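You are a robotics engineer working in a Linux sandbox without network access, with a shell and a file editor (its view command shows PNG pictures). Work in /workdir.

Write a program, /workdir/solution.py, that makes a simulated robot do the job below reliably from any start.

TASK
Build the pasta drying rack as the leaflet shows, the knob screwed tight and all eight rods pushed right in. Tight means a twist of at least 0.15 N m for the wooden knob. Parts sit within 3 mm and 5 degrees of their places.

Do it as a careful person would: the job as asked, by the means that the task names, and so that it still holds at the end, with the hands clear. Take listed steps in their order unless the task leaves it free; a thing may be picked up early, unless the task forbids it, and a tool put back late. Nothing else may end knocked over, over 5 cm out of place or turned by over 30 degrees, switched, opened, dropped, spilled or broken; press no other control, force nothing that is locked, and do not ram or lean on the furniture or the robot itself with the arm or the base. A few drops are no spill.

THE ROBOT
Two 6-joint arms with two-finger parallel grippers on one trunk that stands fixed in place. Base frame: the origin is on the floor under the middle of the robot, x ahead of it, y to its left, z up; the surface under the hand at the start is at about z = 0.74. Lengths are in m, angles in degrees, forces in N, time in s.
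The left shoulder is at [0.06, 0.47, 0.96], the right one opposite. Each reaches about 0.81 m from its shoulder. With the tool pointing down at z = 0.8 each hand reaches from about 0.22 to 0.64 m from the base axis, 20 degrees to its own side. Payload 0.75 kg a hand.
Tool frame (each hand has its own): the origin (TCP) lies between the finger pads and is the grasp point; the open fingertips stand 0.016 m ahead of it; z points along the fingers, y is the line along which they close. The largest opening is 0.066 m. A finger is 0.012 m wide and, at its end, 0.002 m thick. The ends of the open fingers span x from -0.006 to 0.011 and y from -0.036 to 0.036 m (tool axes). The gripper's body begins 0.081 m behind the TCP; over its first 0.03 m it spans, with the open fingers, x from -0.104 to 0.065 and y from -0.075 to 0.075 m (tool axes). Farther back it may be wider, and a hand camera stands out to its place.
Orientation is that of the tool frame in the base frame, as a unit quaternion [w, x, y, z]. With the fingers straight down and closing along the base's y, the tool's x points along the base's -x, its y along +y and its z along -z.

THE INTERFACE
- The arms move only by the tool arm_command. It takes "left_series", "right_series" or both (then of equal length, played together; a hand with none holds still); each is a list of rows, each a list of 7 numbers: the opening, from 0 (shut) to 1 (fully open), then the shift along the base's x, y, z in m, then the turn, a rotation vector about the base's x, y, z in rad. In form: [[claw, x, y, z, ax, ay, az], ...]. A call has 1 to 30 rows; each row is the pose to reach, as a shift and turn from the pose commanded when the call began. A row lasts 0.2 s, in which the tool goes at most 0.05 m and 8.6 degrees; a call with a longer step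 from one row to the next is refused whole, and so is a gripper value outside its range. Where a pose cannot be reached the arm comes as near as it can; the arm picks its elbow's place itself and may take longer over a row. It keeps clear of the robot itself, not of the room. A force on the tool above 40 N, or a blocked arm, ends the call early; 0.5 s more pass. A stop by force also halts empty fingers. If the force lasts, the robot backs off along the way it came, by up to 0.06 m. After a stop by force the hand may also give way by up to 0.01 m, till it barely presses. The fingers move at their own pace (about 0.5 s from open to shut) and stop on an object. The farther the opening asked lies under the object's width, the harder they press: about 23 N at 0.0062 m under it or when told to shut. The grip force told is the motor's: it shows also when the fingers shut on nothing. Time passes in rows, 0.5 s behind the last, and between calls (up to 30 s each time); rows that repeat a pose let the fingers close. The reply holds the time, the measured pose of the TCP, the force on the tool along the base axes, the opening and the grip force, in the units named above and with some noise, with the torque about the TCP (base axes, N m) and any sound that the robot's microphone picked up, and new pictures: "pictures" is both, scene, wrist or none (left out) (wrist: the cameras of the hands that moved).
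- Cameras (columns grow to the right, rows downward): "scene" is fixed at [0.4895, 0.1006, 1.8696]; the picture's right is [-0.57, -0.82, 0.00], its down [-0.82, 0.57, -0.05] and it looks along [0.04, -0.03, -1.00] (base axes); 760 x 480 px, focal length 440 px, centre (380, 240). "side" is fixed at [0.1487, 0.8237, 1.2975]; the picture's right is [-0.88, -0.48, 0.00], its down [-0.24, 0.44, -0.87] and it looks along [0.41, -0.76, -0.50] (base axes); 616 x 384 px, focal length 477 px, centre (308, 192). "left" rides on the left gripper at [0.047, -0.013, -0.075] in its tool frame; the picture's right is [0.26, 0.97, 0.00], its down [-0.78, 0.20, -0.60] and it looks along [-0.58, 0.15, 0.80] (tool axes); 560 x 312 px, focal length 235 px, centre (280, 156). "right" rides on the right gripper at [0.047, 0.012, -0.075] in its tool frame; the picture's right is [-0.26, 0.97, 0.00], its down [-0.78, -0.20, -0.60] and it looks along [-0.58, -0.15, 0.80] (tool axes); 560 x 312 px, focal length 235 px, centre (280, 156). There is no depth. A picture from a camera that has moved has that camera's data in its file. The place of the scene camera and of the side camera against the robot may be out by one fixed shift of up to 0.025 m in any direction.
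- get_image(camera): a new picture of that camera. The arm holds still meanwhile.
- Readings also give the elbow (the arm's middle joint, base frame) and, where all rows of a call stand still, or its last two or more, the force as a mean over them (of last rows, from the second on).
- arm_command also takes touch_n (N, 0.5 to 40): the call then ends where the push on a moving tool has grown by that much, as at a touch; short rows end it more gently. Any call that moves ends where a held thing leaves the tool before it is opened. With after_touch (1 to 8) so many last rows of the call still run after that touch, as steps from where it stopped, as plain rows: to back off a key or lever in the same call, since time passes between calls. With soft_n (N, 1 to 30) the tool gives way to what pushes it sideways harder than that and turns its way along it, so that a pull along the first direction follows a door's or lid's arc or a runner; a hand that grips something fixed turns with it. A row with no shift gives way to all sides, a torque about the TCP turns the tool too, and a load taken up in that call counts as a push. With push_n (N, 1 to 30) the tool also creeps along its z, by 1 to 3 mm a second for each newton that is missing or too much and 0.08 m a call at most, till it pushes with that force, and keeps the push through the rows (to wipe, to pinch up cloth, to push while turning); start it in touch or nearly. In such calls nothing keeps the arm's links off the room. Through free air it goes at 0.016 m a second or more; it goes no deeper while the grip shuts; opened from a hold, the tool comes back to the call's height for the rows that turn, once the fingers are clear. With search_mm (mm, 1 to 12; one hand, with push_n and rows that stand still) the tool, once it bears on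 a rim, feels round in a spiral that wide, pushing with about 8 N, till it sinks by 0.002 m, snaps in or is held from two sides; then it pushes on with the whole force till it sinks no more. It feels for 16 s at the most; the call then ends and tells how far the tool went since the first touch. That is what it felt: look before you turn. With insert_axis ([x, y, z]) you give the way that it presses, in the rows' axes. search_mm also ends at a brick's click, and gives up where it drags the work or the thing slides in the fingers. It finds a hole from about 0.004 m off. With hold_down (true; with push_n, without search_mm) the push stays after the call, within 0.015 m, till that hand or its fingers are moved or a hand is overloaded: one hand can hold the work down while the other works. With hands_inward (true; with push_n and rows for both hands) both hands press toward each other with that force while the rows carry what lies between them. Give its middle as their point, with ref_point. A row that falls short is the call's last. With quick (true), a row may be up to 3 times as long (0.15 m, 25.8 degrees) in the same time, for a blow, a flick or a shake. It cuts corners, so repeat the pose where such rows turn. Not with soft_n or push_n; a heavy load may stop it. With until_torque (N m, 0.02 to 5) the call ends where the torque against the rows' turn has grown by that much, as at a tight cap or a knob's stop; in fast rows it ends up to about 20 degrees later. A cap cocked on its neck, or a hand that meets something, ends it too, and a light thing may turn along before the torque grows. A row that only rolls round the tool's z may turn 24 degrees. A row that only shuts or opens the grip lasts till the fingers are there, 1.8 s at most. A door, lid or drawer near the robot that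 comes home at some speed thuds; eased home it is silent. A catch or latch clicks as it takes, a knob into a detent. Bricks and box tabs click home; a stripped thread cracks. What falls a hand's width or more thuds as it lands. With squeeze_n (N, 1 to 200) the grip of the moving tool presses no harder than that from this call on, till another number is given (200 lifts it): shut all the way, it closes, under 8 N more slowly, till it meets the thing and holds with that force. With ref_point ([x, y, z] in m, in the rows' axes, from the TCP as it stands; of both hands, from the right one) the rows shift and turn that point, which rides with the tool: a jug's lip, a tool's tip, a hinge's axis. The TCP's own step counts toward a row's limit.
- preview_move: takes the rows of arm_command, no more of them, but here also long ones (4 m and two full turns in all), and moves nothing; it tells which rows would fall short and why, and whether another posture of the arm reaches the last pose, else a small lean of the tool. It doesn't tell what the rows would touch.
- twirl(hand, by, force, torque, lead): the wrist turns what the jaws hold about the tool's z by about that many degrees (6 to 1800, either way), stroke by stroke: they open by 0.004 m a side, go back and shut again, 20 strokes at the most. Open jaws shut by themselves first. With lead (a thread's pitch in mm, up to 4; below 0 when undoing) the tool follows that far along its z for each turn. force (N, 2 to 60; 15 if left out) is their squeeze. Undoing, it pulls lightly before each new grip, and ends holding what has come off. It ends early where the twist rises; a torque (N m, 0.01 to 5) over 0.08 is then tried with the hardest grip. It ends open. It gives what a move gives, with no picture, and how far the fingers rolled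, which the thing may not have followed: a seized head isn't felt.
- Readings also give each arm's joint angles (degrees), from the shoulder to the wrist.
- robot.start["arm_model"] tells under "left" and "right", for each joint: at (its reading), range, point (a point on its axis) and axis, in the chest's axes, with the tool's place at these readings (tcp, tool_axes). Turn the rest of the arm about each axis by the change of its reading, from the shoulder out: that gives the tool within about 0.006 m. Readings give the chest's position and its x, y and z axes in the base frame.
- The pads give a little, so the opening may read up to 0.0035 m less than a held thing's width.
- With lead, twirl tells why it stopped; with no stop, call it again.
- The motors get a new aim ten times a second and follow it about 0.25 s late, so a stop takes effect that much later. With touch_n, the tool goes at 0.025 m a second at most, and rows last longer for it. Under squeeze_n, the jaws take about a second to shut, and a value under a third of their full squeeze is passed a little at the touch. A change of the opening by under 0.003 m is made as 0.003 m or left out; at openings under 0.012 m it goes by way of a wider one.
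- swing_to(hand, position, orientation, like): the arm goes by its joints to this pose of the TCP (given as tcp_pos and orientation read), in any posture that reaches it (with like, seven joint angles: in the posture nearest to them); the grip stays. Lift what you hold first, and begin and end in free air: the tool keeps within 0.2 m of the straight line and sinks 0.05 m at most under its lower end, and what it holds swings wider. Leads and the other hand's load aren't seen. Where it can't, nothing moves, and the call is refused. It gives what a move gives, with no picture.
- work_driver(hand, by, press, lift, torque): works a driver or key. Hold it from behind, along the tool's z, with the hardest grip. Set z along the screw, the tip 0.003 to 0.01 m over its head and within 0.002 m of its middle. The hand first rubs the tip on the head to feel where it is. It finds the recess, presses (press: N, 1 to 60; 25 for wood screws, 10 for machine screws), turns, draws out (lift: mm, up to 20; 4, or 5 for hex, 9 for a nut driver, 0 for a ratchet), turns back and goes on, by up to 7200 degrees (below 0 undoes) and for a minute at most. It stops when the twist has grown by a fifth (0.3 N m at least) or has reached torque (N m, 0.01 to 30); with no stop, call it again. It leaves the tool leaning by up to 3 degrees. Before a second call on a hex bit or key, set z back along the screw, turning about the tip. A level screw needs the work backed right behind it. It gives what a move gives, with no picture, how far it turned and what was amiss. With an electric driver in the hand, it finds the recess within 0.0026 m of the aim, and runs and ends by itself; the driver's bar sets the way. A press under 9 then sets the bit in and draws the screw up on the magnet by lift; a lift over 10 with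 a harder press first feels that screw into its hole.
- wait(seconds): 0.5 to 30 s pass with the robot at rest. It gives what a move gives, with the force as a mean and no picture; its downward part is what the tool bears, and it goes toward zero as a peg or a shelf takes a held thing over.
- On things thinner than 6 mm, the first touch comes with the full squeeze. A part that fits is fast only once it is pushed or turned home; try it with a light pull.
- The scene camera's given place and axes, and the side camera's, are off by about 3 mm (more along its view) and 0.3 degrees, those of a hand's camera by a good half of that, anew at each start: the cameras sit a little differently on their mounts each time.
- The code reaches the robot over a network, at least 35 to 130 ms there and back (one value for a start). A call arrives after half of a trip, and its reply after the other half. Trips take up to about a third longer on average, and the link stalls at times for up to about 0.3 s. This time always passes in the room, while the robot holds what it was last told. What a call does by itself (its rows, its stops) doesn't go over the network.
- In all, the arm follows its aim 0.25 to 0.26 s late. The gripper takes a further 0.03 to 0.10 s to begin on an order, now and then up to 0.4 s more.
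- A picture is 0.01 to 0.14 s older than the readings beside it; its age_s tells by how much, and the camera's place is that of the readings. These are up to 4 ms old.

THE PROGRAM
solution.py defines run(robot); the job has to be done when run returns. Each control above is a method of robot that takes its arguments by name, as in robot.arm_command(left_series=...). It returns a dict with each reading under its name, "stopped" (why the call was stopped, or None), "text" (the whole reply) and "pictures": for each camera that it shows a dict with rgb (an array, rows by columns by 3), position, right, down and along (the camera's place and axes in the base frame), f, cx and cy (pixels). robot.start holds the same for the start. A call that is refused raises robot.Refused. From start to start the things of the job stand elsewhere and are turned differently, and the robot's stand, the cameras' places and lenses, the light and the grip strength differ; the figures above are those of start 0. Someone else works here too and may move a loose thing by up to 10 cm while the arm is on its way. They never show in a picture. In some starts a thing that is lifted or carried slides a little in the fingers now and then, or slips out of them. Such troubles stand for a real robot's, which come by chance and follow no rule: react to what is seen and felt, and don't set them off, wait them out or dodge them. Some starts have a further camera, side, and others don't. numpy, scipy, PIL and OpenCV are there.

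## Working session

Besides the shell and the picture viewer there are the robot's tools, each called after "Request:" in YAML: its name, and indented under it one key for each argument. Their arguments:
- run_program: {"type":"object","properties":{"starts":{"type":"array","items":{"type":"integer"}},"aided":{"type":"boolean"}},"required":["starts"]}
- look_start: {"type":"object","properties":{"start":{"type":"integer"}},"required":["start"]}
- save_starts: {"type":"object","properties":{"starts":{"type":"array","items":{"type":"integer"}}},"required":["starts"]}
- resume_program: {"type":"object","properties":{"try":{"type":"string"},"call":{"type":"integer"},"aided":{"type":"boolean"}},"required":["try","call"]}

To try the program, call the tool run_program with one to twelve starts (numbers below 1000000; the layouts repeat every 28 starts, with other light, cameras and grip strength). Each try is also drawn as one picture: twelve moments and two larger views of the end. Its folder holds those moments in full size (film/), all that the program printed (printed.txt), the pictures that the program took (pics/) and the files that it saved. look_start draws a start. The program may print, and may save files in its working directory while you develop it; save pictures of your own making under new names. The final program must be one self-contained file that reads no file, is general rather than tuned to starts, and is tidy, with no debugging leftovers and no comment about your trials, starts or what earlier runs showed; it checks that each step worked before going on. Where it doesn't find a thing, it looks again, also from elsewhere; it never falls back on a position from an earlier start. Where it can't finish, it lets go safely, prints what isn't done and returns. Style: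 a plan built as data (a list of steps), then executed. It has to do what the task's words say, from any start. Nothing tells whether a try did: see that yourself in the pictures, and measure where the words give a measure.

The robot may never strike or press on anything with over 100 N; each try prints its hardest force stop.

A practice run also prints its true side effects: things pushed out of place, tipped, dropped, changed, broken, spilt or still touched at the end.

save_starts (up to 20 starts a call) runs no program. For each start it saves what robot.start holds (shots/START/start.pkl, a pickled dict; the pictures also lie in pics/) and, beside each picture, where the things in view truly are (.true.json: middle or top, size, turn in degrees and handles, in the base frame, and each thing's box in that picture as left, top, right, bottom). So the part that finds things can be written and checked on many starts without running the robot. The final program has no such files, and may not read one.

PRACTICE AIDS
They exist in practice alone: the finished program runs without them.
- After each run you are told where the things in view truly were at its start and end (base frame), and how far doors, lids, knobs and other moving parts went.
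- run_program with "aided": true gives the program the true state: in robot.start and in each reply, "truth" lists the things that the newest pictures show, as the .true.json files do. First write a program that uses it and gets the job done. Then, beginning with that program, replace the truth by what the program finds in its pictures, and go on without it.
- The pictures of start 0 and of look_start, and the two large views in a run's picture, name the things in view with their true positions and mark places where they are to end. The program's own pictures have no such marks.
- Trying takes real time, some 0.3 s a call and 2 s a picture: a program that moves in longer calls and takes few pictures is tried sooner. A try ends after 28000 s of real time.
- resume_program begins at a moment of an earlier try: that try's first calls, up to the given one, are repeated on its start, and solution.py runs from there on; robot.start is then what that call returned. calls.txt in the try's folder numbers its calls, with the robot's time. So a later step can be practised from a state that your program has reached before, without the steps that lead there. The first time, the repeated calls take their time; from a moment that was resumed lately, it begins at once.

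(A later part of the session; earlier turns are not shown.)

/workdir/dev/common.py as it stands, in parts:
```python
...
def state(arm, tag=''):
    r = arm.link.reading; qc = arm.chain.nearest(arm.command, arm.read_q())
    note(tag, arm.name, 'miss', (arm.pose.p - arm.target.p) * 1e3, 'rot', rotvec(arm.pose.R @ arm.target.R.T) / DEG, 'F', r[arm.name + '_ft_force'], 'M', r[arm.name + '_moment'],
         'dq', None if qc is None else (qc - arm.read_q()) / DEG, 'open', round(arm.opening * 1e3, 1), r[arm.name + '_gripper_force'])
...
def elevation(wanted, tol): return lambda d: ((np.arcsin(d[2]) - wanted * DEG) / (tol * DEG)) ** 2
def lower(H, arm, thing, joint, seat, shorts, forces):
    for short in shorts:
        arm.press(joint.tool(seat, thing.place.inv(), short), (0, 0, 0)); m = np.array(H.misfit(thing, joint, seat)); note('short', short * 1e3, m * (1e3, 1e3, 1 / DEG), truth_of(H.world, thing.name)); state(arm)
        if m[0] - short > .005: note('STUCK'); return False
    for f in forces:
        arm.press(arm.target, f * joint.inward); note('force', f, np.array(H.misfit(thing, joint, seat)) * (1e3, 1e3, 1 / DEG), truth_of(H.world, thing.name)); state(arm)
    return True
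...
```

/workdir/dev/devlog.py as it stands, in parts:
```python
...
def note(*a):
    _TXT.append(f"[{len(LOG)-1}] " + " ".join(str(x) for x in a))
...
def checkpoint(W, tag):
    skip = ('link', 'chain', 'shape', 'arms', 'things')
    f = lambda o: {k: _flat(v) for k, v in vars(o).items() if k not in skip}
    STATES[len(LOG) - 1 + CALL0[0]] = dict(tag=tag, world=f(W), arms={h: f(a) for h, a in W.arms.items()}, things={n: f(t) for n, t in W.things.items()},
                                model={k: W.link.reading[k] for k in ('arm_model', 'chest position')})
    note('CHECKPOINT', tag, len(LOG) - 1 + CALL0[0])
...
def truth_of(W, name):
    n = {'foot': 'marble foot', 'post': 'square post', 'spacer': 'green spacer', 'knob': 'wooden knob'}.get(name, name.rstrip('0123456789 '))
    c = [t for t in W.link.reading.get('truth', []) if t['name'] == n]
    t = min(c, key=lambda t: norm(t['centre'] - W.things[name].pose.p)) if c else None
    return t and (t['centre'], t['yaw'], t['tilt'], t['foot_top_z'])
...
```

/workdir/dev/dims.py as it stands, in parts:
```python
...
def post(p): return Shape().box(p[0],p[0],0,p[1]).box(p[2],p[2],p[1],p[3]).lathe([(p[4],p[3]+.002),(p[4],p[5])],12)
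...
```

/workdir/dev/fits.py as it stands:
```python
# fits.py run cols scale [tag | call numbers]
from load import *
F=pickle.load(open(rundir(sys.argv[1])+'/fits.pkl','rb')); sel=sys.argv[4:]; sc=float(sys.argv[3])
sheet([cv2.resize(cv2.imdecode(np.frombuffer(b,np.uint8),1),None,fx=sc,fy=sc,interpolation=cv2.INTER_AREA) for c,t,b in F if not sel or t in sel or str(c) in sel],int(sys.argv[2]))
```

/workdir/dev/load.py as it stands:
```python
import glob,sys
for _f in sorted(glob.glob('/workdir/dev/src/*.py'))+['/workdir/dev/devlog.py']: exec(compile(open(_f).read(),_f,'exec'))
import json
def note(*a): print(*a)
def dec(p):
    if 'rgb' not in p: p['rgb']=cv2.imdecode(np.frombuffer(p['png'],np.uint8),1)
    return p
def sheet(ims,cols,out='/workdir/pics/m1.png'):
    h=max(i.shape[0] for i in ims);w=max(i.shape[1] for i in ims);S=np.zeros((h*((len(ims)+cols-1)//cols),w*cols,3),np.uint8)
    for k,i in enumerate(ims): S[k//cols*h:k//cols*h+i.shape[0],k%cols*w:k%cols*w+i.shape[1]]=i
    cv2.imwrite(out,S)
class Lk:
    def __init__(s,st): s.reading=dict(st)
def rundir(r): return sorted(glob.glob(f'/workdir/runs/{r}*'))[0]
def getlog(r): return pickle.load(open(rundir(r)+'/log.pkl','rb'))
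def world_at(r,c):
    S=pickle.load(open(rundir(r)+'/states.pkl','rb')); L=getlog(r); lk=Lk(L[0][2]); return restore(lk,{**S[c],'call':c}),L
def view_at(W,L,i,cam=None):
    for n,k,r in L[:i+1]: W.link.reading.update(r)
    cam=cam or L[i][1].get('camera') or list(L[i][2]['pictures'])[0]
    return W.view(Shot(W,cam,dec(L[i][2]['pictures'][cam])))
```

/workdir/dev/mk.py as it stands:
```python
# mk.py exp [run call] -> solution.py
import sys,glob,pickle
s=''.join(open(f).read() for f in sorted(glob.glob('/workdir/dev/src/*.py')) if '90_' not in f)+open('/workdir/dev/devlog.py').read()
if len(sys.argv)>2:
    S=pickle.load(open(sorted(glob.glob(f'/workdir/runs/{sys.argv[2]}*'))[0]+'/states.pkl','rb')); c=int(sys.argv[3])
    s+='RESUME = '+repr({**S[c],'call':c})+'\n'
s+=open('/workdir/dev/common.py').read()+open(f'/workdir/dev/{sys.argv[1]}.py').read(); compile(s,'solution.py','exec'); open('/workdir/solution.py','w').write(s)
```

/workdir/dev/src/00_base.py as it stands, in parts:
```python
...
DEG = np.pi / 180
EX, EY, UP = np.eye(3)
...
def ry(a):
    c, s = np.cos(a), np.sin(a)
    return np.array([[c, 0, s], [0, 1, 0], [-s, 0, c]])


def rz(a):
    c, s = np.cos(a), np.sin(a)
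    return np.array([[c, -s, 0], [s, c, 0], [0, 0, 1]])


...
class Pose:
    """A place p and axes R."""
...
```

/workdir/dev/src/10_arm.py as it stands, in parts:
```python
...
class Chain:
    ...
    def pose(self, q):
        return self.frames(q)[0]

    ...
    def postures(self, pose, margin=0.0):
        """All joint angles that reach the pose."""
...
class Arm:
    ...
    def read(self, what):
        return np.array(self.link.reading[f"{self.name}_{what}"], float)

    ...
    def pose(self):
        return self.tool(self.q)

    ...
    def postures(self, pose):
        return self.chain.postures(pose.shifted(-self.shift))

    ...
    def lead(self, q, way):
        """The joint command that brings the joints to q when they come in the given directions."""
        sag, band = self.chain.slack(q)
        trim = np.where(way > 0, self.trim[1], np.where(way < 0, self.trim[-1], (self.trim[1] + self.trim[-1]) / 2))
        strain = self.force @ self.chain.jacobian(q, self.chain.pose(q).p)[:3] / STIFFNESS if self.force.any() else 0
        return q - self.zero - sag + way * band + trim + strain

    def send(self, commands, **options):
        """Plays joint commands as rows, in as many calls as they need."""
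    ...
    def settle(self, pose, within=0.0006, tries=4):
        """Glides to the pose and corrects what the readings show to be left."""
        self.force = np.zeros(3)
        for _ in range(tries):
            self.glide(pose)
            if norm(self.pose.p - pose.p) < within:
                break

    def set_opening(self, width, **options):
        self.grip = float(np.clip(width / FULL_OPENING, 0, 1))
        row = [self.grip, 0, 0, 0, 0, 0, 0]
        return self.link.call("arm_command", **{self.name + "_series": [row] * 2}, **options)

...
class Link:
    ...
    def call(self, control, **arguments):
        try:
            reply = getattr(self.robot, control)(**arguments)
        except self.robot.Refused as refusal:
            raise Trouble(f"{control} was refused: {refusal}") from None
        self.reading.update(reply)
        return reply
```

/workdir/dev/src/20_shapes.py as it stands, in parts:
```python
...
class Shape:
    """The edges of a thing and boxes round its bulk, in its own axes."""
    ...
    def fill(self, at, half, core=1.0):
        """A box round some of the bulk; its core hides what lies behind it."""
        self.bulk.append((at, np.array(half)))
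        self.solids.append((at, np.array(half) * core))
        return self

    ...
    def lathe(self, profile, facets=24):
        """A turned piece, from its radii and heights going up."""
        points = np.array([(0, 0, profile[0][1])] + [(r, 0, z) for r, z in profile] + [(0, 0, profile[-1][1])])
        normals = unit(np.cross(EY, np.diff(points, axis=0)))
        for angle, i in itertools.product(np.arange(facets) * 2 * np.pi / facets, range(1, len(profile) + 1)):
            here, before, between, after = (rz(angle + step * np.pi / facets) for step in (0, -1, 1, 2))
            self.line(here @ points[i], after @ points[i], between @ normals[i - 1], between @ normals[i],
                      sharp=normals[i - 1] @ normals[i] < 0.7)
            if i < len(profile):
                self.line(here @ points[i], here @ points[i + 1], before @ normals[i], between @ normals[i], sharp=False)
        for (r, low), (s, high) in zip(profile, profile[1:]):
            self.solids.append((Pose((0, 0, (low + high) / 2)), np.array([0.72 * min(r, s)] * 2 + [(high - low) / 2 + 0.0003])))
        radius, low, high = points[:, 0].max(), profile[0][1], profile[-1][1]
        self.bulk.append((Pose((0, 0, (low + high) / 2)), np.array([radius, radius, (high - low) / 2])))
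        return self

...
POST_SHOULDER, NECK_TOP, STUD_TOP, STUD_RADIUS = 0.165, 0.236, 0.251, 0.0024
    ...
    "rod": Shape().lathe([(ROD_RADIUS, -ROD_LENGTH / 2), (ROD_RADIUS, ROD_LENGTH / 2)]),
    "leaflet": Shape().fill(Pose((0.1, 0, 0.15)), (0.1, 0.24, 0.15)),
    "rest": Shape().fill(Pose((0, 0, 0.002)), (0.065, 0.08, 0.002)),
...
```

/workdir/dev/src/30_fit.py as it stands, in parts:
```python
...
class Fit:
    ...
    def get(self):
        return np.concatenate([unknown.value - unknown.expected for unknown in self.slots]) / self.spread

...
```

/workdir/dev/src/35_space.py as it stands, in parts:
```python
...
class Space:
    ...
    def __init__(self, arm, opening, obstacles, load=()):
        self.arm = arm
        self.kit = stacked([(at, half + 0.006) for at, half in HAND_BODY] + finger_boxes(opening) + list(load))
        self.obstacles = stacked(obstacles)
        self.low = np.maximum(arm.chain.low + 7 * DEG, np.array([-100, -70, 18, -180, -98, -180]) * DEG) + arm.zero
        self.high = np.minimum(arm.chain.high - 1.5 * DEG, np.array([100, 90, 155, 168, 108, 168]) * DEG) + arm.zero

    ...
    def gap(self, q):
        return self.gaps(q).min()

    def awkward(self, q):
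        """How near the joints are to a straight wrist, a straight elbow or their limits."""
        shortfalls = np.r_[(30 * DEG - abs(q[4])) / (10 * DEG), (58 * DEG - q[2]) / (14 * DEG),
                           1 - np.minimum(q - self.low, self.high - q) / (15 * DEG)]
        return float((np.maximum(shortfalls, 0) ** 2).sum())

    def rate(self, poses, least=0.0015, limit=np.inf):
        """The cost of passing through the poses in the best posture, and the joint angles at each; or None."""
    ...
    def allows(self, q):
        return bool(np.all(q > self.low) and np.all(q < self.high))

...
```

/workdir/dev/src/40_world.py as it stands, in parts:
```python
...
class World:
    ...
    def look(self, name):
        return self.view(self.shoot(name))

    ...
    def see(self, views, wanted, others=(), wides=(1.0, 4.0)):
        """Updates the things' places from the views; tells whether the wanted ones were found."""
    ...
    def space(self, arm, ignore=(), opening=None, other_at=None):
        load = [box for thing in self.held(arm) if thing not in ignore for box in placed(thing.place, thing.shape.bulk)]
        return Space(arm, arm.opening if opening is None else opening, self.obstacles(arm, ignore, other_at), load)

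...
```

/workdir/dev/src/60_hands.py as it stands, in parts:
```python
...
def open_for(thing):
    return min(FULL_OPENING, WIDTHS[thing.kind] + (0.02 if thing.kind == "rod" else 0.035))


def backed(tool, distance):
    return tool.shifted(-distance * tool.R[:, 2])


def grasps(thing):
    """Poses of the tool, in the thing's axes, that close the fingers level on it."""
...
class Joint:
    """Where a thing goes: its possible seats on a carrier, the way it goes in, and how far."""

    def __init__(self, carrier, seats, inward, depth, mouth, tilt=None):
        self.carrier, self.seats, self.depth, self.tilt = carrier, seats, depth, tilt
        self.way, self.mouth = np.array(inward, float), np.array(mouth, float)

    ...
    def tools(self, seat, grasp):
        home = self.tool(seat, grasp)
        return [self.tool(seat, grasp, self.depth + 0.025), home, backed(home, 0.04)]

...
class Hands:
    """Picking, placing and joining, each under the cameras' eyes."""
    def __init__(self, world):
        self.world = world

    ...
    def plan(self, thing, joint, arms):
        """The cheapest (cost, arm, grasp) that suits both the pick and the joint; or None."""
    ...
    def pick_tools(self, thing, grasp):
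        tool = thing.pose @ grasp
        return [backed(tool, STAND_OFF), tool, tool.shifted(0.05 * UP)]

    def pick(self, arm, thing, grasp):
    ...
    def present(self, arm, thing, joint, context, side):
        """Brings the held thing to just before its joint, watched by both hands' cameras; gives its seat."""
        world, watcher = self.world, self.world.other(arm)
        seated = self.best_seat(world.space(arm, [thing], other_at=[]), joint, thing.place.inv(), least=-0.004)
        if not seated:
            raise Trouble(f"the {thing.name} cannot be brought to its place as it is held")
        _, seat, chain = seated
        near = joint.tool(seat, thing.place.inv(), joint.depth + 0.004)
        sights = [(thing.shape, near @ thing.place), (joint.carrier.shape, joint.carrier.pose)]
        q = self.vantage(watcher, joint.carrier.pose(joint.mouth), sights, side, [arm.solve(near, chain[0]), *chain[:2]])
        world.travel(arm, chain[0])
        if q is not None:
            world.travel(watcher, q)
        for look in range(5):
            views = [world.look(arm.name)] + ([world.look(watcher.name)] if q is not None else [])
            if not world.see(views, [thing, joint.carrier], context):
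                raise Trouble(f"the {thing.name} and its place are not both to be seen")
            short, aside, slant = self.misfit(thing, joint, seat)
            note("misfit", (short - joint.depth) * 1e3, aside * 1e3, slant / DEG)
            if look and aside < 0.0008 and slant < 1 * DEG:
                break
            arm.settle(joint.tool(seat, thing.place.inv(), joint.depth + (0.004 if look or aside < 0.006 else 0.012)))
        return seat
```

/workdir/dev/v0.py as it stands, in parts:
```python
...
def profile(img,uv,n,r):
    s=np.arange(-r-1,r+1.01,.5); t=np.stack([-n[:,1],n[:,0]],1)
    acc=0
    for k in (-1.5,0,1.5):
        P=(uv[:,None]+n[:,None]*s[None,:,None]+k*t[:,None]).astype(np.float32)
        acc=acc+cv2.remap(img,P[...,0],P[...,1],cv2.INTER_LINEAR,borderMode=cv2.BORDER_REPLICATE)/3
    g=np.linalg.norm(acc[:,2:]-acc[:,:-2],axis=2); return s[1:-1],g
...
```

View /workdir/pics/m1.png

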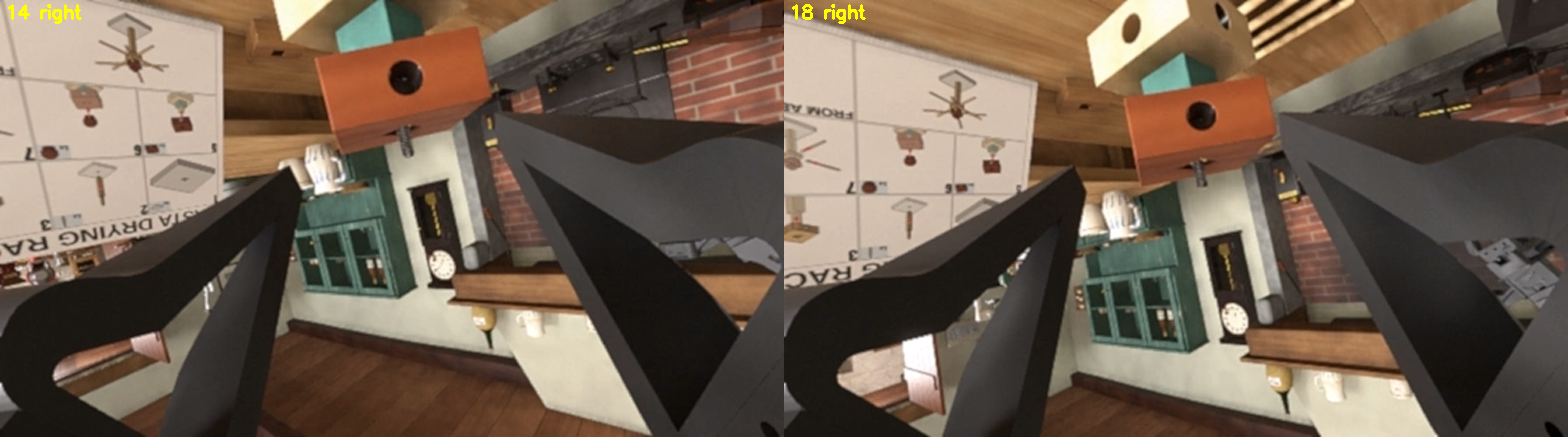

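```bash
cd /workdir; python3 - <<'EOF'
p='/workdir/dev/src/20_shapes.py'; s=open(p).read()
s=s.replace('''Shape().fill(Pose((0.1, 0, 0.15)), (0.1, 0.24, 0.15))''','''Shape().fill(Pose(R=ry(35 * DEG)) @ Pose((0.03, 0, 0.16)), (0.035, 0.215, 0.17))''')
open(p,'w').write(s)
p='/workdir/dev/src/60_hands.py'; s=open(p).read()
s=s.replace("def __init__(self, carrier, seats, inward, depth, mouth, tilt=None):","def __init__(self, carrier, seats, inward, depth, mouth, tilt=None, before=0.025):")
s=s.replace("self.carrier, self.seats, self.depth, self.tilt = carrier, seats, depth, tilt","self.carrier, self.seats, self.depth, self.tilt, self.before = carrier, seats, depth, tilt, before")
s=s.replace("self.depth + 0.025), home, backed(home, 0.04)]","self.depth + self.before), home, backed(home, 0.015 + self.before)]")
open(p,'w').write(s)
EOF
cat > dev/e13.py <<'EOF'
def experiment(W):
    L, R = W.arms['left'], W.arms['right']; T = W.things; foot = T['foot']; post = T['post']; H = Hands(W)
    done = [T['spacer'], T['pale hub'], T['dark hub']]; T['leaflet'].place = Pose((.696, -.132, .74), rz(-5 * DEG))
    t = T['knob']; h = .239; J = Joint(post, [Pose((0, 0, h), rz(a * DEG)) for a in range(0, 360, 30)], -UP, STUD_TOP - h, (0, 0, STUD_TOP), (0, 2 * DEG), .01)
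    cost, arm, g = H.plan(t, J, [L, R]); note('plan', cost, arm.name, g.p, 180 - Pose(R=g.R).lean / DEG)
    H.pick(arm, t, g); W.see([W.look(arm.name)], [t]); checkpoint(W, 'knob picked')
    seat = H.present(arm, t, J, done, elevation(5, 20)); checkpoint(W, 'knob presented'); note(truth_of(W, 'knob'), truth_of(W, 'post'))
    lower(H, arm, t, J, seat, [J.depth, J.depth - .004, J.depth - .008], (3,)); W.look('left'); checkpoint(W, 'knob on')
EOF
python3 dev/mk.py e13 016 225
```

```text
(no output)
```

Request:
resume_program:
  try: "016_start10"
  call: 225
  aided: true

```text
start 10: the program ran to its end; ended at 476 s after 0 calls; force stops 0; side effects: none; picture: runs/017_start10/film.png
truly, at the start (base frame, m): marble foot middle [0.506, 0.003, 0.752], turned 2.0 degrees; square post middle [0.716, 0.16, 0.886], turned -76.0 degrees; pale hub middle [0.534, -0.144, 0.753], turned 9.0 degrees; green spacer middle [0.626, -0.103, 0.751], turned -174.0 degrees; dark hub middle [0.579, 0.181, 0.753], turned 166.0 degrees; rod middle [0.407, 0.342, 0.76], turned -91.0 degrees; rod middle [0.406, 0.302, 0.76], turned -91.0 degrees; rod middle [0.405, 0.262, 0.76], turned -91.0 degrees; rod middle [0.404, 0.222, 0.76], turned -91.0 degrees; rod middle [0.488, -0.27, 0.76], turned -94.0 degrees; rod middle [0.485, -0.31, 0.76], turned -94.0 degrees; rod middle [0.482, -0.35, 0.76], turned -94.0 degrees; rod middle [0.479, -0.39, 0.76], turned -94.0 degrees; wooden knob middle [0.63, -0.369, 0.755], turned -165.0 degrees; rod rest middle [0.406, 0.282, 0.749], turned -91.0 degrees; rod rest middle [0.483, -0.33, 0.749], turned -94.0 degrees
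truly, at the end (base frame, m): marble foot middle [0.345, -0.04, 0.752], turned -5.0 degrees; square post middle [0.345, -0.04, 0.88], turned 176.0 degrees; pale hub middle [0.346, -0.04, 0.942], turned -94.0 degrees; green spacer middle [0.346, -0.04, 0.966], turned 176.0 degrees; dark hub middle [0.345, -0.041, 0.99], turned 132.0 degrees; rod middle [0.407, 0.342, 0.76], turned -91.0 degrees; rod middle [0.406, 0.302, 0.76], turned -91.0 degrees; rod middle [0.405, 0.262, 0.76], turned -91.0 degrees; rod middle [0.404, 0.222, 0.76], turned -91.0 degrees; rod middle [0.488, -0.27, 0.76], turned -94.0 degrees; rod middle [0.485, -0.31, 0.76], turned -94.0 degrees; rod middle [0.482, -0.35, 0.76], turned -94.0 degrees; rod middle [0.479, -0.39, 0.76], turned -94.0 degrees; wooden knob middle [0.63, -0.369, 0.755], turned -165.0 degrees; rod rest middle [0.483, -0.33, 0.749], turned -94.0 degrees; rod rest middle [0.406, 0.282, 0.749], turned -91.0 degrees
Traceback (most recent call last):
  File "solution.py", line 1475, in run
    experiment(restore(link, RESUME) if RESUME else World(link))
    ~~~~~~~~~~^^^^^^^^^^^^^^^^^^^^^^^^^^^^^^^^^^^^^^^^^^^^^^^^^^
  File "solution.py", line 1531, in experiment
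    cost, arm, g = H.plan(t, J, [L, R]); note('plan', cost, arm.name, g.p, 180 - Pose(R=g.R).lean / DEG)
    ^^^^^^^^^^^^
TypeError: cannot unpack non-iterable NoneType object
```

```bash
cd /workdir; cat runs/017_start10/notes.txt | cut -c1-230 | head -70; python3 dev/fits.py 017 3 0.45 locate
```

```text
[0] Traceback (most recent call last):
  File "solution.py", line 1475, in run
    experiment(restore(link, RESUME) if RESUME else World(link))
    ~~~~~~~~~~^^^^^^^^^^^^^^^^^^^^^^^^^^^^^^^^^^^^^^^^^^^^^^^^^^
  File "solution.py", line 1531, in experiment
    cost, arm, g = H.plan(t, J, [L, R]); note('plan', cost, arm.name, g.p, 180 - Pose(R=g.R).lean / DEG)
    ^^^^^^^^^^^^
TypeError: cannot unpack non-iterable NoneType object

[0] real 0 cpu 1 sim 475.8Traceback (most recent call last):
  File "/workdir/dev/fits.py", line 4, in <module>
    sheet([cv2.resize(cv2.imdecode(np.frombuffer(b,np.uint8),1),None,fx=sc,fy=sc,interpolation=cv2.INTER_AREA) for c,t,b in F if not sel or t in sel or str(c) in sel],int(sys.argv[2]))
    ~~~~~^^^^^^^^^^^^^^^^^^^^^^^^^^^^^^^^^^^^^^^^^^^^^^^^^^^^^^^^^^^^^^^^^^^^^^^^^^^^^^^^^^^^^^^^^^^^^^^^^^^^^^^^^^^^^^^^^^^^^^^^^^^^^^^^^^^^^^^^^^^^^^^^^^^^^^^^^^^^^^^^^^^^^^^^^^^^^^^
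  File "/workdir/dev/load.py", line 9, in sheet
    h=max(i.shape[0] for i in ims);w=max(i.shape[1] for i in ims);S=np.zeros((h*((len(ims)+cols-1)//cols),w*cols,3),np.uint8)
ValueError: max() iterable argument is empty
```

View /workdir/pics/m1.png

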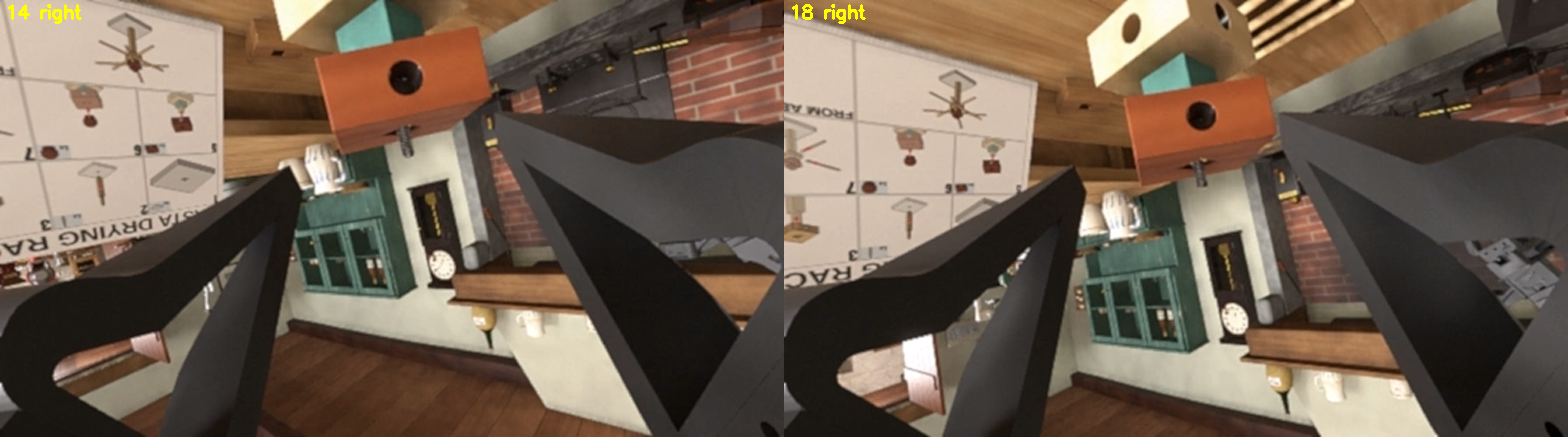

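```bash
cd /workdir; cat > dev/t4.py <<'EOF'
from load import *
exec(open('/workdir/dev/common.py').read())
W,Lg=world_at('016',225)
for n,k,r in Lg: W.link.reading.update(r)
L, R = W.arms['left'], W.arms['right']; T = W.things; post=T['post']; H=Hands(W); t=T['knob']; h=.239
T['leaflet'].place = Pose((.696, -.132, .74), rz(-5 * DEG))
J = Joint(post, [Pose((0, 0, h), rz(a * DEG)) for a in range(0, 360, 30)], -UP, STUD_TOP - h, (0, 0, STUD_TOP), (0, 2 * DEG),.01)
sp=W.space(R,[t],open_for(t),other_at=[])
gs=[g for g in grasps(t) if g.lean>179*DEG]; print(len(gs))
print([ (lambda r: r and round(r[0],1))(sp.rate(H.pick_tools(t,g))) for g in gs])
g=gs[3]
for P in H.pick_tools(t,g)+J.tools(J.seats[0],g): print(P.p,[ (q/DEG,sp.allows(q),round(sp.gap(q),4),round(sp.awkward(q),1)) for q in R.postures(P)])
print(sp.high/DEG)
EOF
python3 dev/t4.py
```

```text
12
[1.2, np.float64(1.3), 1.2, np.float64(3.1), np.float64(2.8), 1.2, 1.2, np.float64(1.3), 1.2, None, 1.5, 1.2]
[ 0.63 -0.37  0.82] [(array([10.31, 57.  , 42.69, -0.  , 80.31, 10.31]), True, np.float64(0.0378), 1.2)]
[ 0.63 -0.37  0.77] [(array([10.31, 61.29, 44.95, -0.  , 73.76, 10.31]), True, np.float64(0.0064), 1.1)]
[ 0.63 -0.37  0.82] [(array([10.31, 57.31, 43.05, -0.  , 79.64, 10.31]), True, np.float64(0.035), 1.2)]
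[ 0.35 -0.04  1.06] [(array([ 56.56,  39.82,  30.26,  -0.07, 109.78,  74.93]), False, np.float64(0.0301), 5.1)]
[ 0.35 -0.04  1.03] [(array([ 56.56,  36.93,  39.86,  -0.06, 103.06,  74.94]), True, np.float64(0.0088), 2.0)]
[ 0.35 -0.04  1.06] [(array([ 56.57,  40.44,  28.49,  -0.07, 110.92,  74.93]), False, np.float64(0.0301), 5.8)]
[ 98.42  69.01 154.18 172.42 108.95 167.44]
```

```bash
cd /workdir; sed -i 's/\[100, 90, 155, 168, 108, 168\]/[100, 90, 155, 168, 114, 168]/' dev/src/35_space.py; python3 dev/mk.py e13 016 225
```

```text
(no output)
```

Request:
resume_program:
  try: "016_start10"
  call: 225
  aided: true

```text
start 10: the program ran to its end; ended at 512 s after 19 calls; force stops 0; side effects: sp knob is still touched; picture: runs/018_start10/film.png
truly, at the start (base frame, m): marble foot middle [0.506, 0.003, 0.752], turned 2.0 degrees; square post middle [0.716, 0.16, 0.886], turned -76.0 degrees; pale hub middle [0.534, -0.144, 0.753], turned 9.0 degrees; green spacer middle [0.626, -0.103, 0.751], turned -174.0 degrees; dark hub middle [0.579, 0.181, 0.753], turned 166.0 degrees; rod middle [0.407, 0.342, 0.76], turned -91.0 degrees; rod middle [0.406, 0.302, 0.76], turned -91.0 degrees; rod middle [0.405, 0.262, 0.76], turned -91.0 degrees; rod middle [0.404, 0.222, 0.76], turned -91.0 degrees; rod middle [0.488, -0.27, 0.76], turned -94.0 degrees; rod middle [0.485, -0.31, 0.76], turned -94.0 degrees; rod middle [0.482, -0.35, 0.76], turned -94.0 degrees; rod middle [0.479, -0.39, 0.76], turned -94.0 degrees; wooden knob middle [0.63, -0.369, 0.755], turned -165.0 degrees; rod rest middle [0.406, 0.282, 0.749], turned -91.0 degrees; rod rest middle [0.483, -0.33, 0.749], turned -94.0 degrees
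truly, at the end (base frame, m): marble foot middle [0.345, -0.04, 0.752], turned -5.0 degrees; square post middle [0.345, -0.04, 0.88], turned 176.0 degrees; pale hub middle [0.346, -0.04, 0.942], turned -94.0 degrees; green spacer middle [0.346, -0.04, 0.966], turned 176.0 degrees; dark hub middle [0.345, -0.041, 0.99], turned 132.0 degrees; rod middle [0.407, 0.342, 0.76], turned -91.0 degrees; rod middle [0.406, 0.302, 0.76], turned -91.0 degrees; rod middle [0.405, 0.262, 0.76], turned -91.0 degrees; rod middle [0.404, 0.222, 0.76], turned -91.0 degrees; rod middle [0.488, -0.27, 0.76], turned -94.0 degrees; rod middle [0.485, -0.31, 0.76], turned -94.0 degrees; rod middle [0.482, -0.35, 0.76], turned -94.0 degrees; rod middle [0.479, -0.39, 0.76], turned -94.0 degrees; wooden knob middle [0.346, -0.04, 1.045], turned -35.0 degrees; rod rest middle [0.406, 0.282, 0.749], turned -91.0 degrees; rod rest middle [0.483, -0.33, 0.749], turned -94.0 degrees
Traceback (most recent call last):
  File "solution.py", line 1475, in run
    experiment(restore(link, RESUME) if RESUME else World(link))
    ~~~~~~~~~~^^^^^^^^^^^^^^^^^^^^^^^^^^^^^^^^^^^^^^^^^^^^^^^^^^
  File "solution.py", line 1533, in experiment
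    seat = H.present(arm, t, J, done, elevation(5, 20)); checkpoint(W, 'knob presented'); note(truth_of(W, 'knob'), truth_of(W, 'post'))
  File "solution.py", line 1376, in present
    raise Trouble(f"the {thing.name} and its place are not both to be seen")
<run_path>.Trouble: the knob and its place are not both to be seen
```

```bash
cd /workdir; cat runs/018_start10/notes.txt | cut -c1-230 | head -70; python3 dev/fits.py 018 3 0.45 locate
```

```text
[0] plan 6.27492931278356 right [-0.   -0.    0.03] 0.00040020224162162776
[4] locate ['right'] 1.5 {'knob': (0.59, 63, [0.3, -1.1, -1.3, -0.2, -0.0, -0.2])}
[7] locate ['right'] 1.5 {'knob': (0.63, 84, [-0.0, -0.2, -0.3, -0.1, 0.2, 0.3])}
[12] locate ['right'] 0.7 {'knob': (0.59, 97, [0.2, 0.1, 0.0, 0.0, -0.2, -0.1])}
[12] before closing right miss [-0.89 -0.52 -3.4 ] rot [-0.02  0.1  -0.04] F [-2.2, -1.1, -2.3] M [0.09, -0.11, 0.0] dq [ 0.05 -2.02 -0.68 -0.01  0.41 -0.01] open 66.0 0.1
[13] closed right miss [-0.09 -0.1  -0.08] rot [-0.01  0.1  -0.02] F [-1.9, -1.3, 1.0] M [0.06, -0.01, 0.02] dq [ 0.02 -1.98 -0.12 -0.01 -0.2  -0.01] open 30.9 32.4
[14] lifted right miss [-0.3  -0.02  3.6 ] rot [ 0.03 -0.12  0.16] F [-7.4, -1.9, -1.1] M [0.09, -0.14, -0.02] dq [ 0.01 -1.43 -0.66 -0.01 -0.    0.16] open 30.9 33.2
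[15] locate ['right'] 1.0 {'knob': (0.64, 78, [0.9, 0.8, -0.6, -0.7, 1.2, -1.4])}
[15] CHECKPOINT knob picked 240
[19] locate ['right', 'left'] 1.0 {'knob': (0.62, 95, [0.6, 0.2, -0.7, -0.5, 1.3, -0.1]), 'post': (0.56, 9, [-0.0, 0.0, -0.2, 0.0, -0.2, -0.1]), 'spacer': (0.85, 21, [0.1, 0.1, -0.2, -0.0, 0.1, -0.7]), 'pale hub': (0.81, 125, [-0.
[19] locate ['right', 'left'] 4.0 {'knob': (0.61, 95, [0.6, 0.2, -0.7, -0.5, 1.3, 1.7]), 'post': (0.6, 8, [-0.0, 0.0, -0.2, 0.1, -0.2, 0.1]), 'spacer': (0.85, 21, [0.1, 0.1, -0.2, -0.0, 0.1, -0.6]), 'pale hub': (0.81, 125, [-0.1, 
[19] Traceback (most recent call last):
  File "solution.py", line 1475, in run
    experiment(restore(link, RESUME) if RESUME else World(link))
    ~~~~~~~~~~^^^^^^^^^^^^^^^^^^^^^^^^^^^^^^^^^^^^^^^^^^^^^^^^^^
  File "solution.py", line 1533, in experiment
    seat = H.present(arm, t, J, done, elevation(5, 20)); checkpoint(W, 'knob presented'); note(truth_of(W, 'knob'), truth_of(W, 'post'))
  File "solution.py", line 1376, in present
    raise Trouble(f"the {thing.name} and its place are not both to be seen")
<run_path>.Trouble: the knob and its place are not both to be seen

[19] real 44 cpu 5 sim 511.9
```

View /workdir/pics/m1.png

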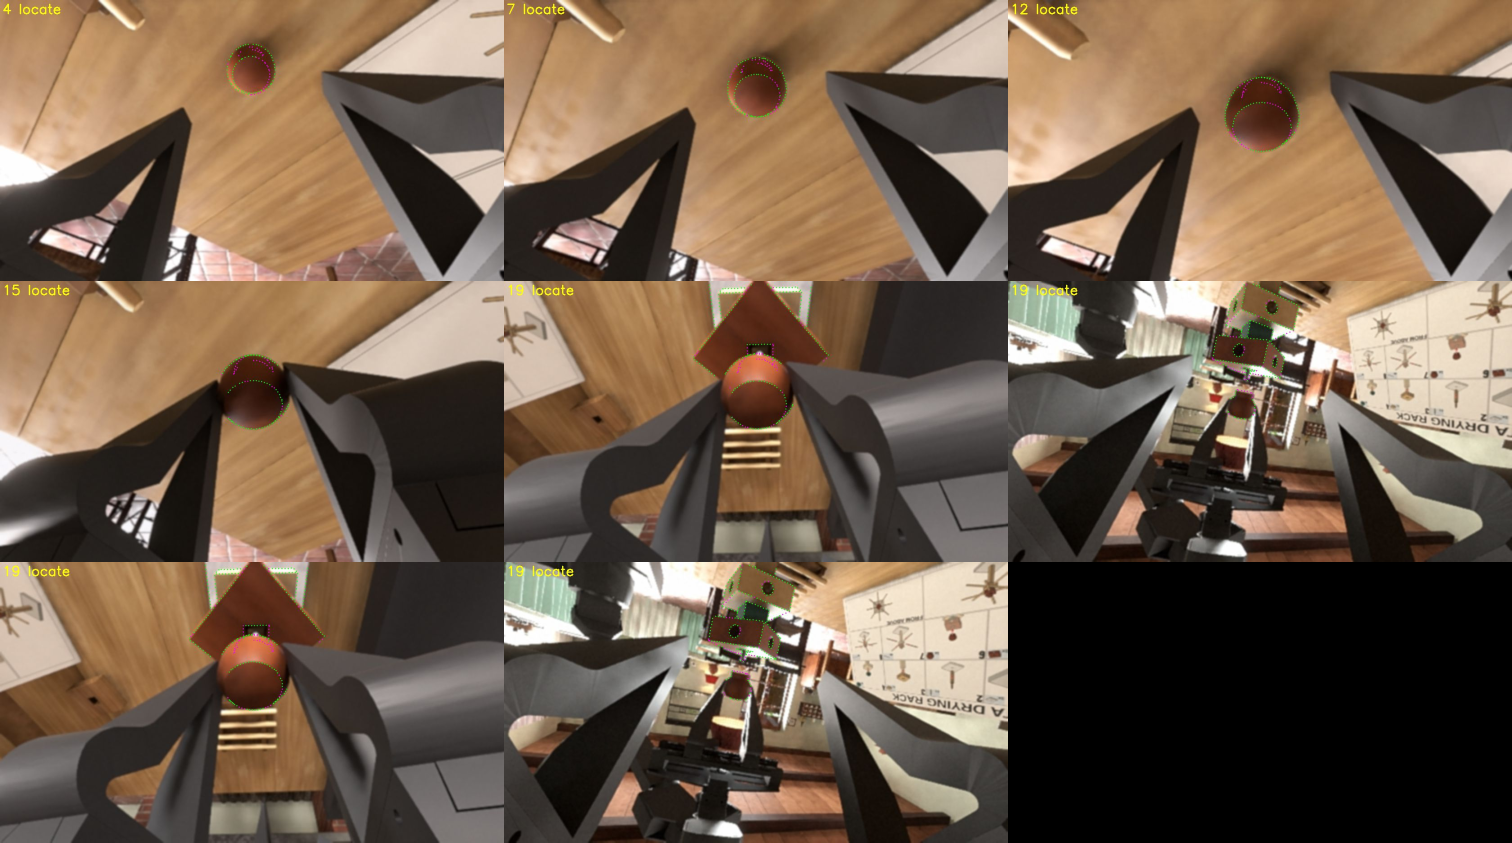

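```bash
cd /workdir; python3 - <<'EOF'
p='/workdir/dev/src/20_shapes.py'; s=open(p).read()
s=s.replace('''        for (r, low), (s, high) in zip(profile, profile[1:]):
            self.solids.append((Pose((0, 0, (low + high) / 2)), np.array([0.72 * min(r, s)] * 2 + [(high - low) / 2 + 0.0003])))
''','''        for ((r, low), (s, high)), angle in itertools.product(zip(profile, profile[1:]), np.arange(3) * np.pi / 3):
            half = np.array([0.87 * min(r, s), 0.5 * min(r, s), (high - low) / 2 + 0.0003])
            self.solids.append((Pose((0, 0, (low + high) / 2), rz(angle)), half))
''')
open(p,'w').write(s)
p='/workdir/dev/src/60_hands.py'; s=open(p).read()
s=s.replace("if not world.see(views, [thing, joint.carrier], context):","if not world.see(views, [thing, (context or [joint.carrier])[0]], context[1:]):")
open(p,'w').write(s)
EOF
cat > dev/e13.py <<'EOF'
def experiment(W):
    L, R = W.arms['left'], W.arms['right']; T = W.things; foot = T['foot']; post = T['post']; H = Hands(W)
    done = [T['dark hub'], T['spacer'], T['pale hub']]; arm = R
    t = T['knob']; h = .239; J = Joint(post, [Pose((0, 0, h), rz(a * DEG)) for a in range(0, 360, 30)], -UP, STUD_TOP - h, (0, 0, STUD_TOP), (0, 2 * DEG), .01)
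    seat = H.present(arm, t, J, done, elevation(5, 20)); checkpoint(W, 'knob presented'); note(truth_of(W, 'knob'), truth_of(W, 'post'))
    lower(H, arm, t, J, seat, [J.depth, J.depth - .004], (3,)); W.look('left'); checkpoint(W, 'knob on')
    for k in range(3):
        r = W.link.call('twirl', hand='right', by=360, force=15, torque=.07, lead=1.0); note([l for l in r['text'].split('\n') if not l.startswith(('left_', 'chest', 'right_', 'time'))]); state(arm); W.look('left'); note(truth_of(W, 'knob'), truth_of(W, 'dark hub'), r['time_s'])
EOF
python3 dev/mk.py e13 018 240
```

```text
(no output)
```

Request:
resume_program:
  try: "018_start10"
  call: 240
  aided: true

```text
start 10: the program ran to its end; ended at 601 s after 24 calls; force stops 0; side effects: none; picture: runs/019_start10/film.png
truly, at the start (base frame, m): marble foot middle [0.506, 0.003, 0.752], turned 2.0 degrees; square post middle [0.716, 0.16, 0.886], turned -76.0 degrees; pale hub middle [0.534, -0.144, 0.753], turned 9.0 degrees; green spacer middle [0.626, -0.103, 0.751], turned -174.0 degrees; dark hub middle [0.579, 0.181, 0.753], turned 166.0 degrees; rod middle [0.407, 0.342, 0.76], turned -91.0 degrees; rod middle [0.406, 0.302, 0.76], turned -91.0 degrees; rod middle [0.405, 0.262, 0.76], turned -91.0 degrees; rod middle [0.404, 0.222, 0.76], turned -91.0 degrees; rod middle [0.488, -0.27, 0.76], turned -94.0 degrees; rod middle [0.485, -0.31, 0.76], turned -94.0 degrees; rod middle [0.482, -0.35, 0.76], turned -94.0 degrees; rod middle [0.479, -0.39, 0.76], turned -94.0 degrees; wooden knob middle [0.63, -0.369, 0.755], turned -165.0 degrees; rod rest middle [0.406, 0.282, 0.749], turned -91.0 degrees; rod rest middle [0.483, -0.33, 0.749], turned -94.0 degrees
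truly, at the end (base frame, m): marble foot middle [0.345, -0.04, 0.752], turned -5.0 degrees; square post middle [0.345, -0.04, 0.88], turned 174.0 degrees; pale hub middle [0.345, -0.041, 0.942], turned -96.0 degrees; green spacer middle [0.345, -0.04, 0.966], turned 174.0 degrees; dark hub middle [0.345, -0.041, 0.99], turned 129.0 degrees; rod middle [0.407, 0.342, 0.76], turned -91.0 degrees; rod middle [0.406, 0.302, 0.76], turned -91.0 degrees; rod middle [0.405, 0.262, 0.76], turned -91.0 degrees; rod middle [0.404, 0.222, 0.76], turned -91.0 degrees; rod middle [0.488, -0.27, 0.76], turned -94.0 degrees; rod middle [0.485, -0.31, 0.76], turned -94.0 degrees; rod middle [0.482, -0.35, 0.76], turned -94.0 degrees; rod middle [0.479, -0.39, 0.76], turned -94.0 degrees; wooden knob middle [0.345, -0.04, 1.024], turned 119.0 degrees; rod rest middle [0.406, 0.282, 0.749], turned -91.0 degrees; rod rest middle [0.483, -0.33, 0.749], turned -94.0 degrees
```

```bash
cd /workdir; cat runs/019_start10/notes.txt | cut -c1-330 | head -70
```

```text
[4] locate ['right', 'left'] 1.0 {'knob': (0.71, 92, [0.7, 0.2, -0.8, -0.5, 1.2, -1.5]), 'dark hub': (0.75, 168, [-0.1, -0.2, -0.6, -0.2, 0.4, 0.3]), 'spacer': (0.84, 21, [0.1, 0.1, -0.3, -0.0, 0.1, -0.8]), 'pale hub': (0.78, 119, [-0.0, -0.0, -0.3, 0.1, -0.3, 0.1]), 'post': (0.61, 8, [-0.0, 0.0, -0.4, 0.0, -0.2, -0.1]), 'foot':
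[4] misfit 13.025549483987927 2.0666492190741828 1.4080566256649085
[10] locate ['right', 'left'] 1.0 {'knob': (0.78, 100, [-0.2, -0.0, 0.4, -0.1, -0.1, -0.3]), 'dark hub': (0.75, 205, [-0.0, 0.1, 0.3, 0.2, 0.0, 0.2]), 'spacer': (0.85, 21, [-0.0, 0.0, 0.1, -0.0, 0.0, 0.1]), 'pale hub': (0.77, 111, [-0.1, -0.0, 0.2, 0.0, -0.0, 0.0]), 'post': (0.69, 10, [0.0, -0.0, 0.4, 0.1, 0.0, 0.1]), 'foot': (0
[10] misfit 1.8224007651898022 1.1528293572729154 0.22301708845323553
[14] locate ['right', 'left'] 1.0 {'knob': (0.77, 97, [0.1, -0.0, -0.1, 0.1, 0.0, 0.0]), 'dark hub': (0.75, 203, [0.0, 0.0, -0.2, -0.2, 0.0, -0.0]), 'spacer': (0.85, 21, [0.1, 0.0, -0.1, 0.0, 0.0, 0.1]), 'pale hub': (0.77, 119, [0.0, -0.0, -0.1, 0.1, 0.1, 0.2]), 'post': (0.69, 10, [0.0, -0.0, -0.0, 0.0, 0.0, 0.1]), 'foot': (0.91
[14] misfit 4.3943032525776795 0.7851057140686888 0.041966132670572524
[14] CHECKPOINT knob presented 254
[14] ([0.344, -0.04, 1.036], -37.0, 2, [1.019, 1.052]) ([0.345, -0.04, 0.88], 176.0, 0, [0.745, 1.015])
[15] short 12.00000000000001 [11.4   1.04  0.27] ([0.345, -0.038, 1.031], -37.0, 2, [1.014, 1.047])
[15]  right miss [ 0.36  0.84 -0.6 ] rot [ 0.21 -0.18  0.03] F [7.1, 10.6, 6.2] M [-0.12, 0.11, -0.01] dq [-0.02 -1.36 -0.82  0.1   0.47  0.09] open 30.9 32.5
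[16] short 8.00000000000001 [10.11  0.59  0.23] ([0.345, -0.039, 1.029], -37.0, 2, [1.013, 1.046])
[16]  right miss [0.07 0.49 2.11] rot [ 0.18 -0.15  0.03] F [4.8, 7.0, 4.4] M [-0.17, 0.11, 0.03] dq [-0.02 -1.47 -0.11  0.1  -0.18  0.08] open 30.9 33.1
[17] force 3 [6.86 1.25 0.21] ([0.345, -0.038, 1.026], -37.0, 1, [1.01, 1.042])
[17]  right miss [-0.34  1.09 -1.14] rot [0.19 0.07 0.07] F [0.3, 0.5, -1.0] M [0.07, -0.13, -0.06] dq [-0.02 -1.11 -0.6  -0.1   0.36  0.08] open 30.9 33.1
[18] CHECKPOINT knob on 258
[19] STOP twirl the arm has no room for the strokes
[19] ['fingers rolled: 193.0', 'strokes: 5', 'stopped: the arm has no room for the strokes']
[19]  right miss [-1.57 -2.47  5.96] rot [ -2.13  -5.75 152.98] F [4.4, 6.3, 6.1] M [-0.2, 0.02, 0.02] dq [   0.04   -1.02    0.65    0.02   -1.49 -206.82] open 30.6 13.1
[20] ([0.344, -0.04, 1.024], 132.0, 0, [1.009, 1.04]) ([0.344, -0.04, 0.99], 129.0, 0, [0.977, 1.003]) 562.6
[21] STOP twirl the grip shut on nothing
[21] ['fingers rolled: 13.0', 'strokes: 2', 'stopped: the grip shut on nothing']
[21]  right miss [-1.79 -4.94 17.67] rot [ -2.98  -6.85 153.15] F [-0.8, -0.6, 1.4] M [-0.2, 0.11, -0.04] dq [   0.05   -0.11    1.33    0.32   -2.13 -206.52] open 0.0 25.9
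[22] ([0.345, -0.04, 1.024], 119.0, 0, [1.009, 1.04]) ([0.345, -0.041, 0.99], 129.0, 0, [0.977, 1.003]) 598.6
[23] STOP twirl the jaws are shut, and hold nothing
[23] ['fingers rolled: 0.0', 'strokes: 0', 'stopped: the jaws are shut, and hold nothing']
[23]  right miss [-1.57 -4.96 17.58] rot [ -2.95  -6.88 153.13] F [-0.2, 0.0, 0.0] M [-0.18, 0.03, -0.03] dq [   0.09   -0.12    1.34    0.3    -2.11 -206.52] open 0.0 25.4
[24] ([0.345, -0.04, 1.024], 119.0, 0, [1.009, 1.04]) ([0.345, -0.041, 0.99], 129.0, 0, [0.977, 1.003]) 600.8
[24] real 168 cpu 6 sim 600.8
```

```bash
cd /workdir
cat > dev/e14.py <<'EOF'
def experiment(W):
    L, R = W.arms['left'], W.arms['right']; T = W.things; post = T['post']; H = Hands(W); t = T['knob']; arm = R; s = arm.chain.sense
    def roll(to, **k):
        q = arm.aim.copy(); n = int(abs(to * s * DEG - q[5]) / (8 * DEG)) + 1; way = np.r_[np.zeros(5), np.sign(to * s * DEG - q[5])]
        path = [np.r_[q[:5], a] for a in np.linspace(q[5], to * s * DEG, n + 1)[1:]]; arm.aim = path[-1]
        return arm.send([arm.lead(p, way) for p in path], **k)
    arm.force = np.zeros(3); arm.set_opening(0, squeeze_n=12); note('q', arm.aim / DEG, s)
    for k in range(12):
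        ms = []
        for to in (-50, 50, 150):
            if to > arm.aim[5] * s / DEG:
                roll(to); r = W.link.reading; ms.append((r['right_moment'][2], round((arm.q[5] - arm.aim[5]) / DEG, 2), r.get('sounds') or r.get('sound')))
        state(arm); W.look('left'); note('stroke', k, ms, truth_of(W, 'knob'), truth_of(W, 'dark hub')[:2], truth_of(W, 'foot'), r['time_s']); checkpoint(W, f'stroke {k}')
        if min(m[0] for m in ms) > .3 or max(abs(m[0]) for m in ms) > .33: break
        arm.set_opening(.044); roll(-150)
        z = truth_of(W, 'knob')[0][2]; P = arm.target; c = post.pose((0, 0, STUD_TOP)); arm.settle(Pose((c[0], c[1], z + .0135), P.R), .001, 2); arm.set_opening(0)
    note(W.link.reading['text'])
EOF
python3 dev/mk.py e14 019 258
```

```text
(no output)
```

Request:
resume_program:
  try: "019_start10"
  call: 258
  aided: true

```text
start 10: the program ran to its end; ended at 823 s after 115 calls; force stops 0; side effects: none; picture: runs/020_start10/film.png
truly, at the start (base frame, m): marble foot middle [0.506, 0.003, 0.752], turned 2.0 degrees; square post middle [0.716, 0.16, 0.886], turned -76.0 degrees; pale hub middle [0.534, -0.144, 0.753], turned 9.0 degrees; green spacer middle [0.626, -0.103, 0.751], turned -174.0 degrees; dark hub middle [0.579, 0.181, 0.753], turned 166.0 degrees; rod middle [0.407, 0.342, 0.76], turned -91.0 degrees; rod middle [0.406, 0.302, 0.76], turned -91.0 degrees; rod middle [0.405, 0.262, 0.76], turned -91.0 degrees; rod middle [0.404, 0.222, 0.76], turned -91.0 degrees; rod middle [0.488, -0.27, 0.76], turned -94.0 degrees; rod middle [0.485, -0.31, 0.76], turned -94.0 degrees; rod middle [0.482, -0.35, 0.76], turned -94.0 degrees; rod middle [0.479, -0.39, 0.76], turned -94.0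 degrees; wooden knob middle [0.63, -0.369, 0.755], turned -165.0 degrees; rod rest middle [0.406, 0.282, 0.749], turned -91.0 degrees; rod rest middle [0.483, -0.33, 0.749], turned -94.0 degrees
truly, at the end (base frame, m): marble foot middle [0.345, -0.04, 0.752], turned -5.0 degrees; square post middle [0.345, -0.04, 0.88], turned 175.0 degrees; pale hub middle [0.346, -0.04, 0.942], turned -96.0 degrees; green spacer middle [0.346, -0.04, 0.966], turned 174.0 degrees; dark hub middle [0.346, -0.04, 0.99], turned 129.0 degrees; rod middle [0.407, 0.342, 0.76], turned -91.0 degrees; rod middle [0.406, 0.302, 0.76], turned -91.0 degrees; rod middle [0.405, 0.262, 0.76], turned -91.0 degrees; rod middle [0.404, 0.222, 0.76], turned -91.0 degrees; rod middle [0.488, -0.27, 0.76], turned -94.0 degrees; rod middle [0.485, -0.31, 0.76], turned -94.0 degrees; rod middle [0.482, -0.35, 0.76], turned -94.0 degrees; rod middle [0.479, -0.39, 0.76], turned -94.0 degrees; wooden knob middle [0.346, -0.04, 1.018], turned 129.0 degrees; rod rest middle [0.406, 0.282, 0.749], turned -91.0 degrees; rod rest middle [0.483, -0.33, 0.749], turned -94.0 degrees
```

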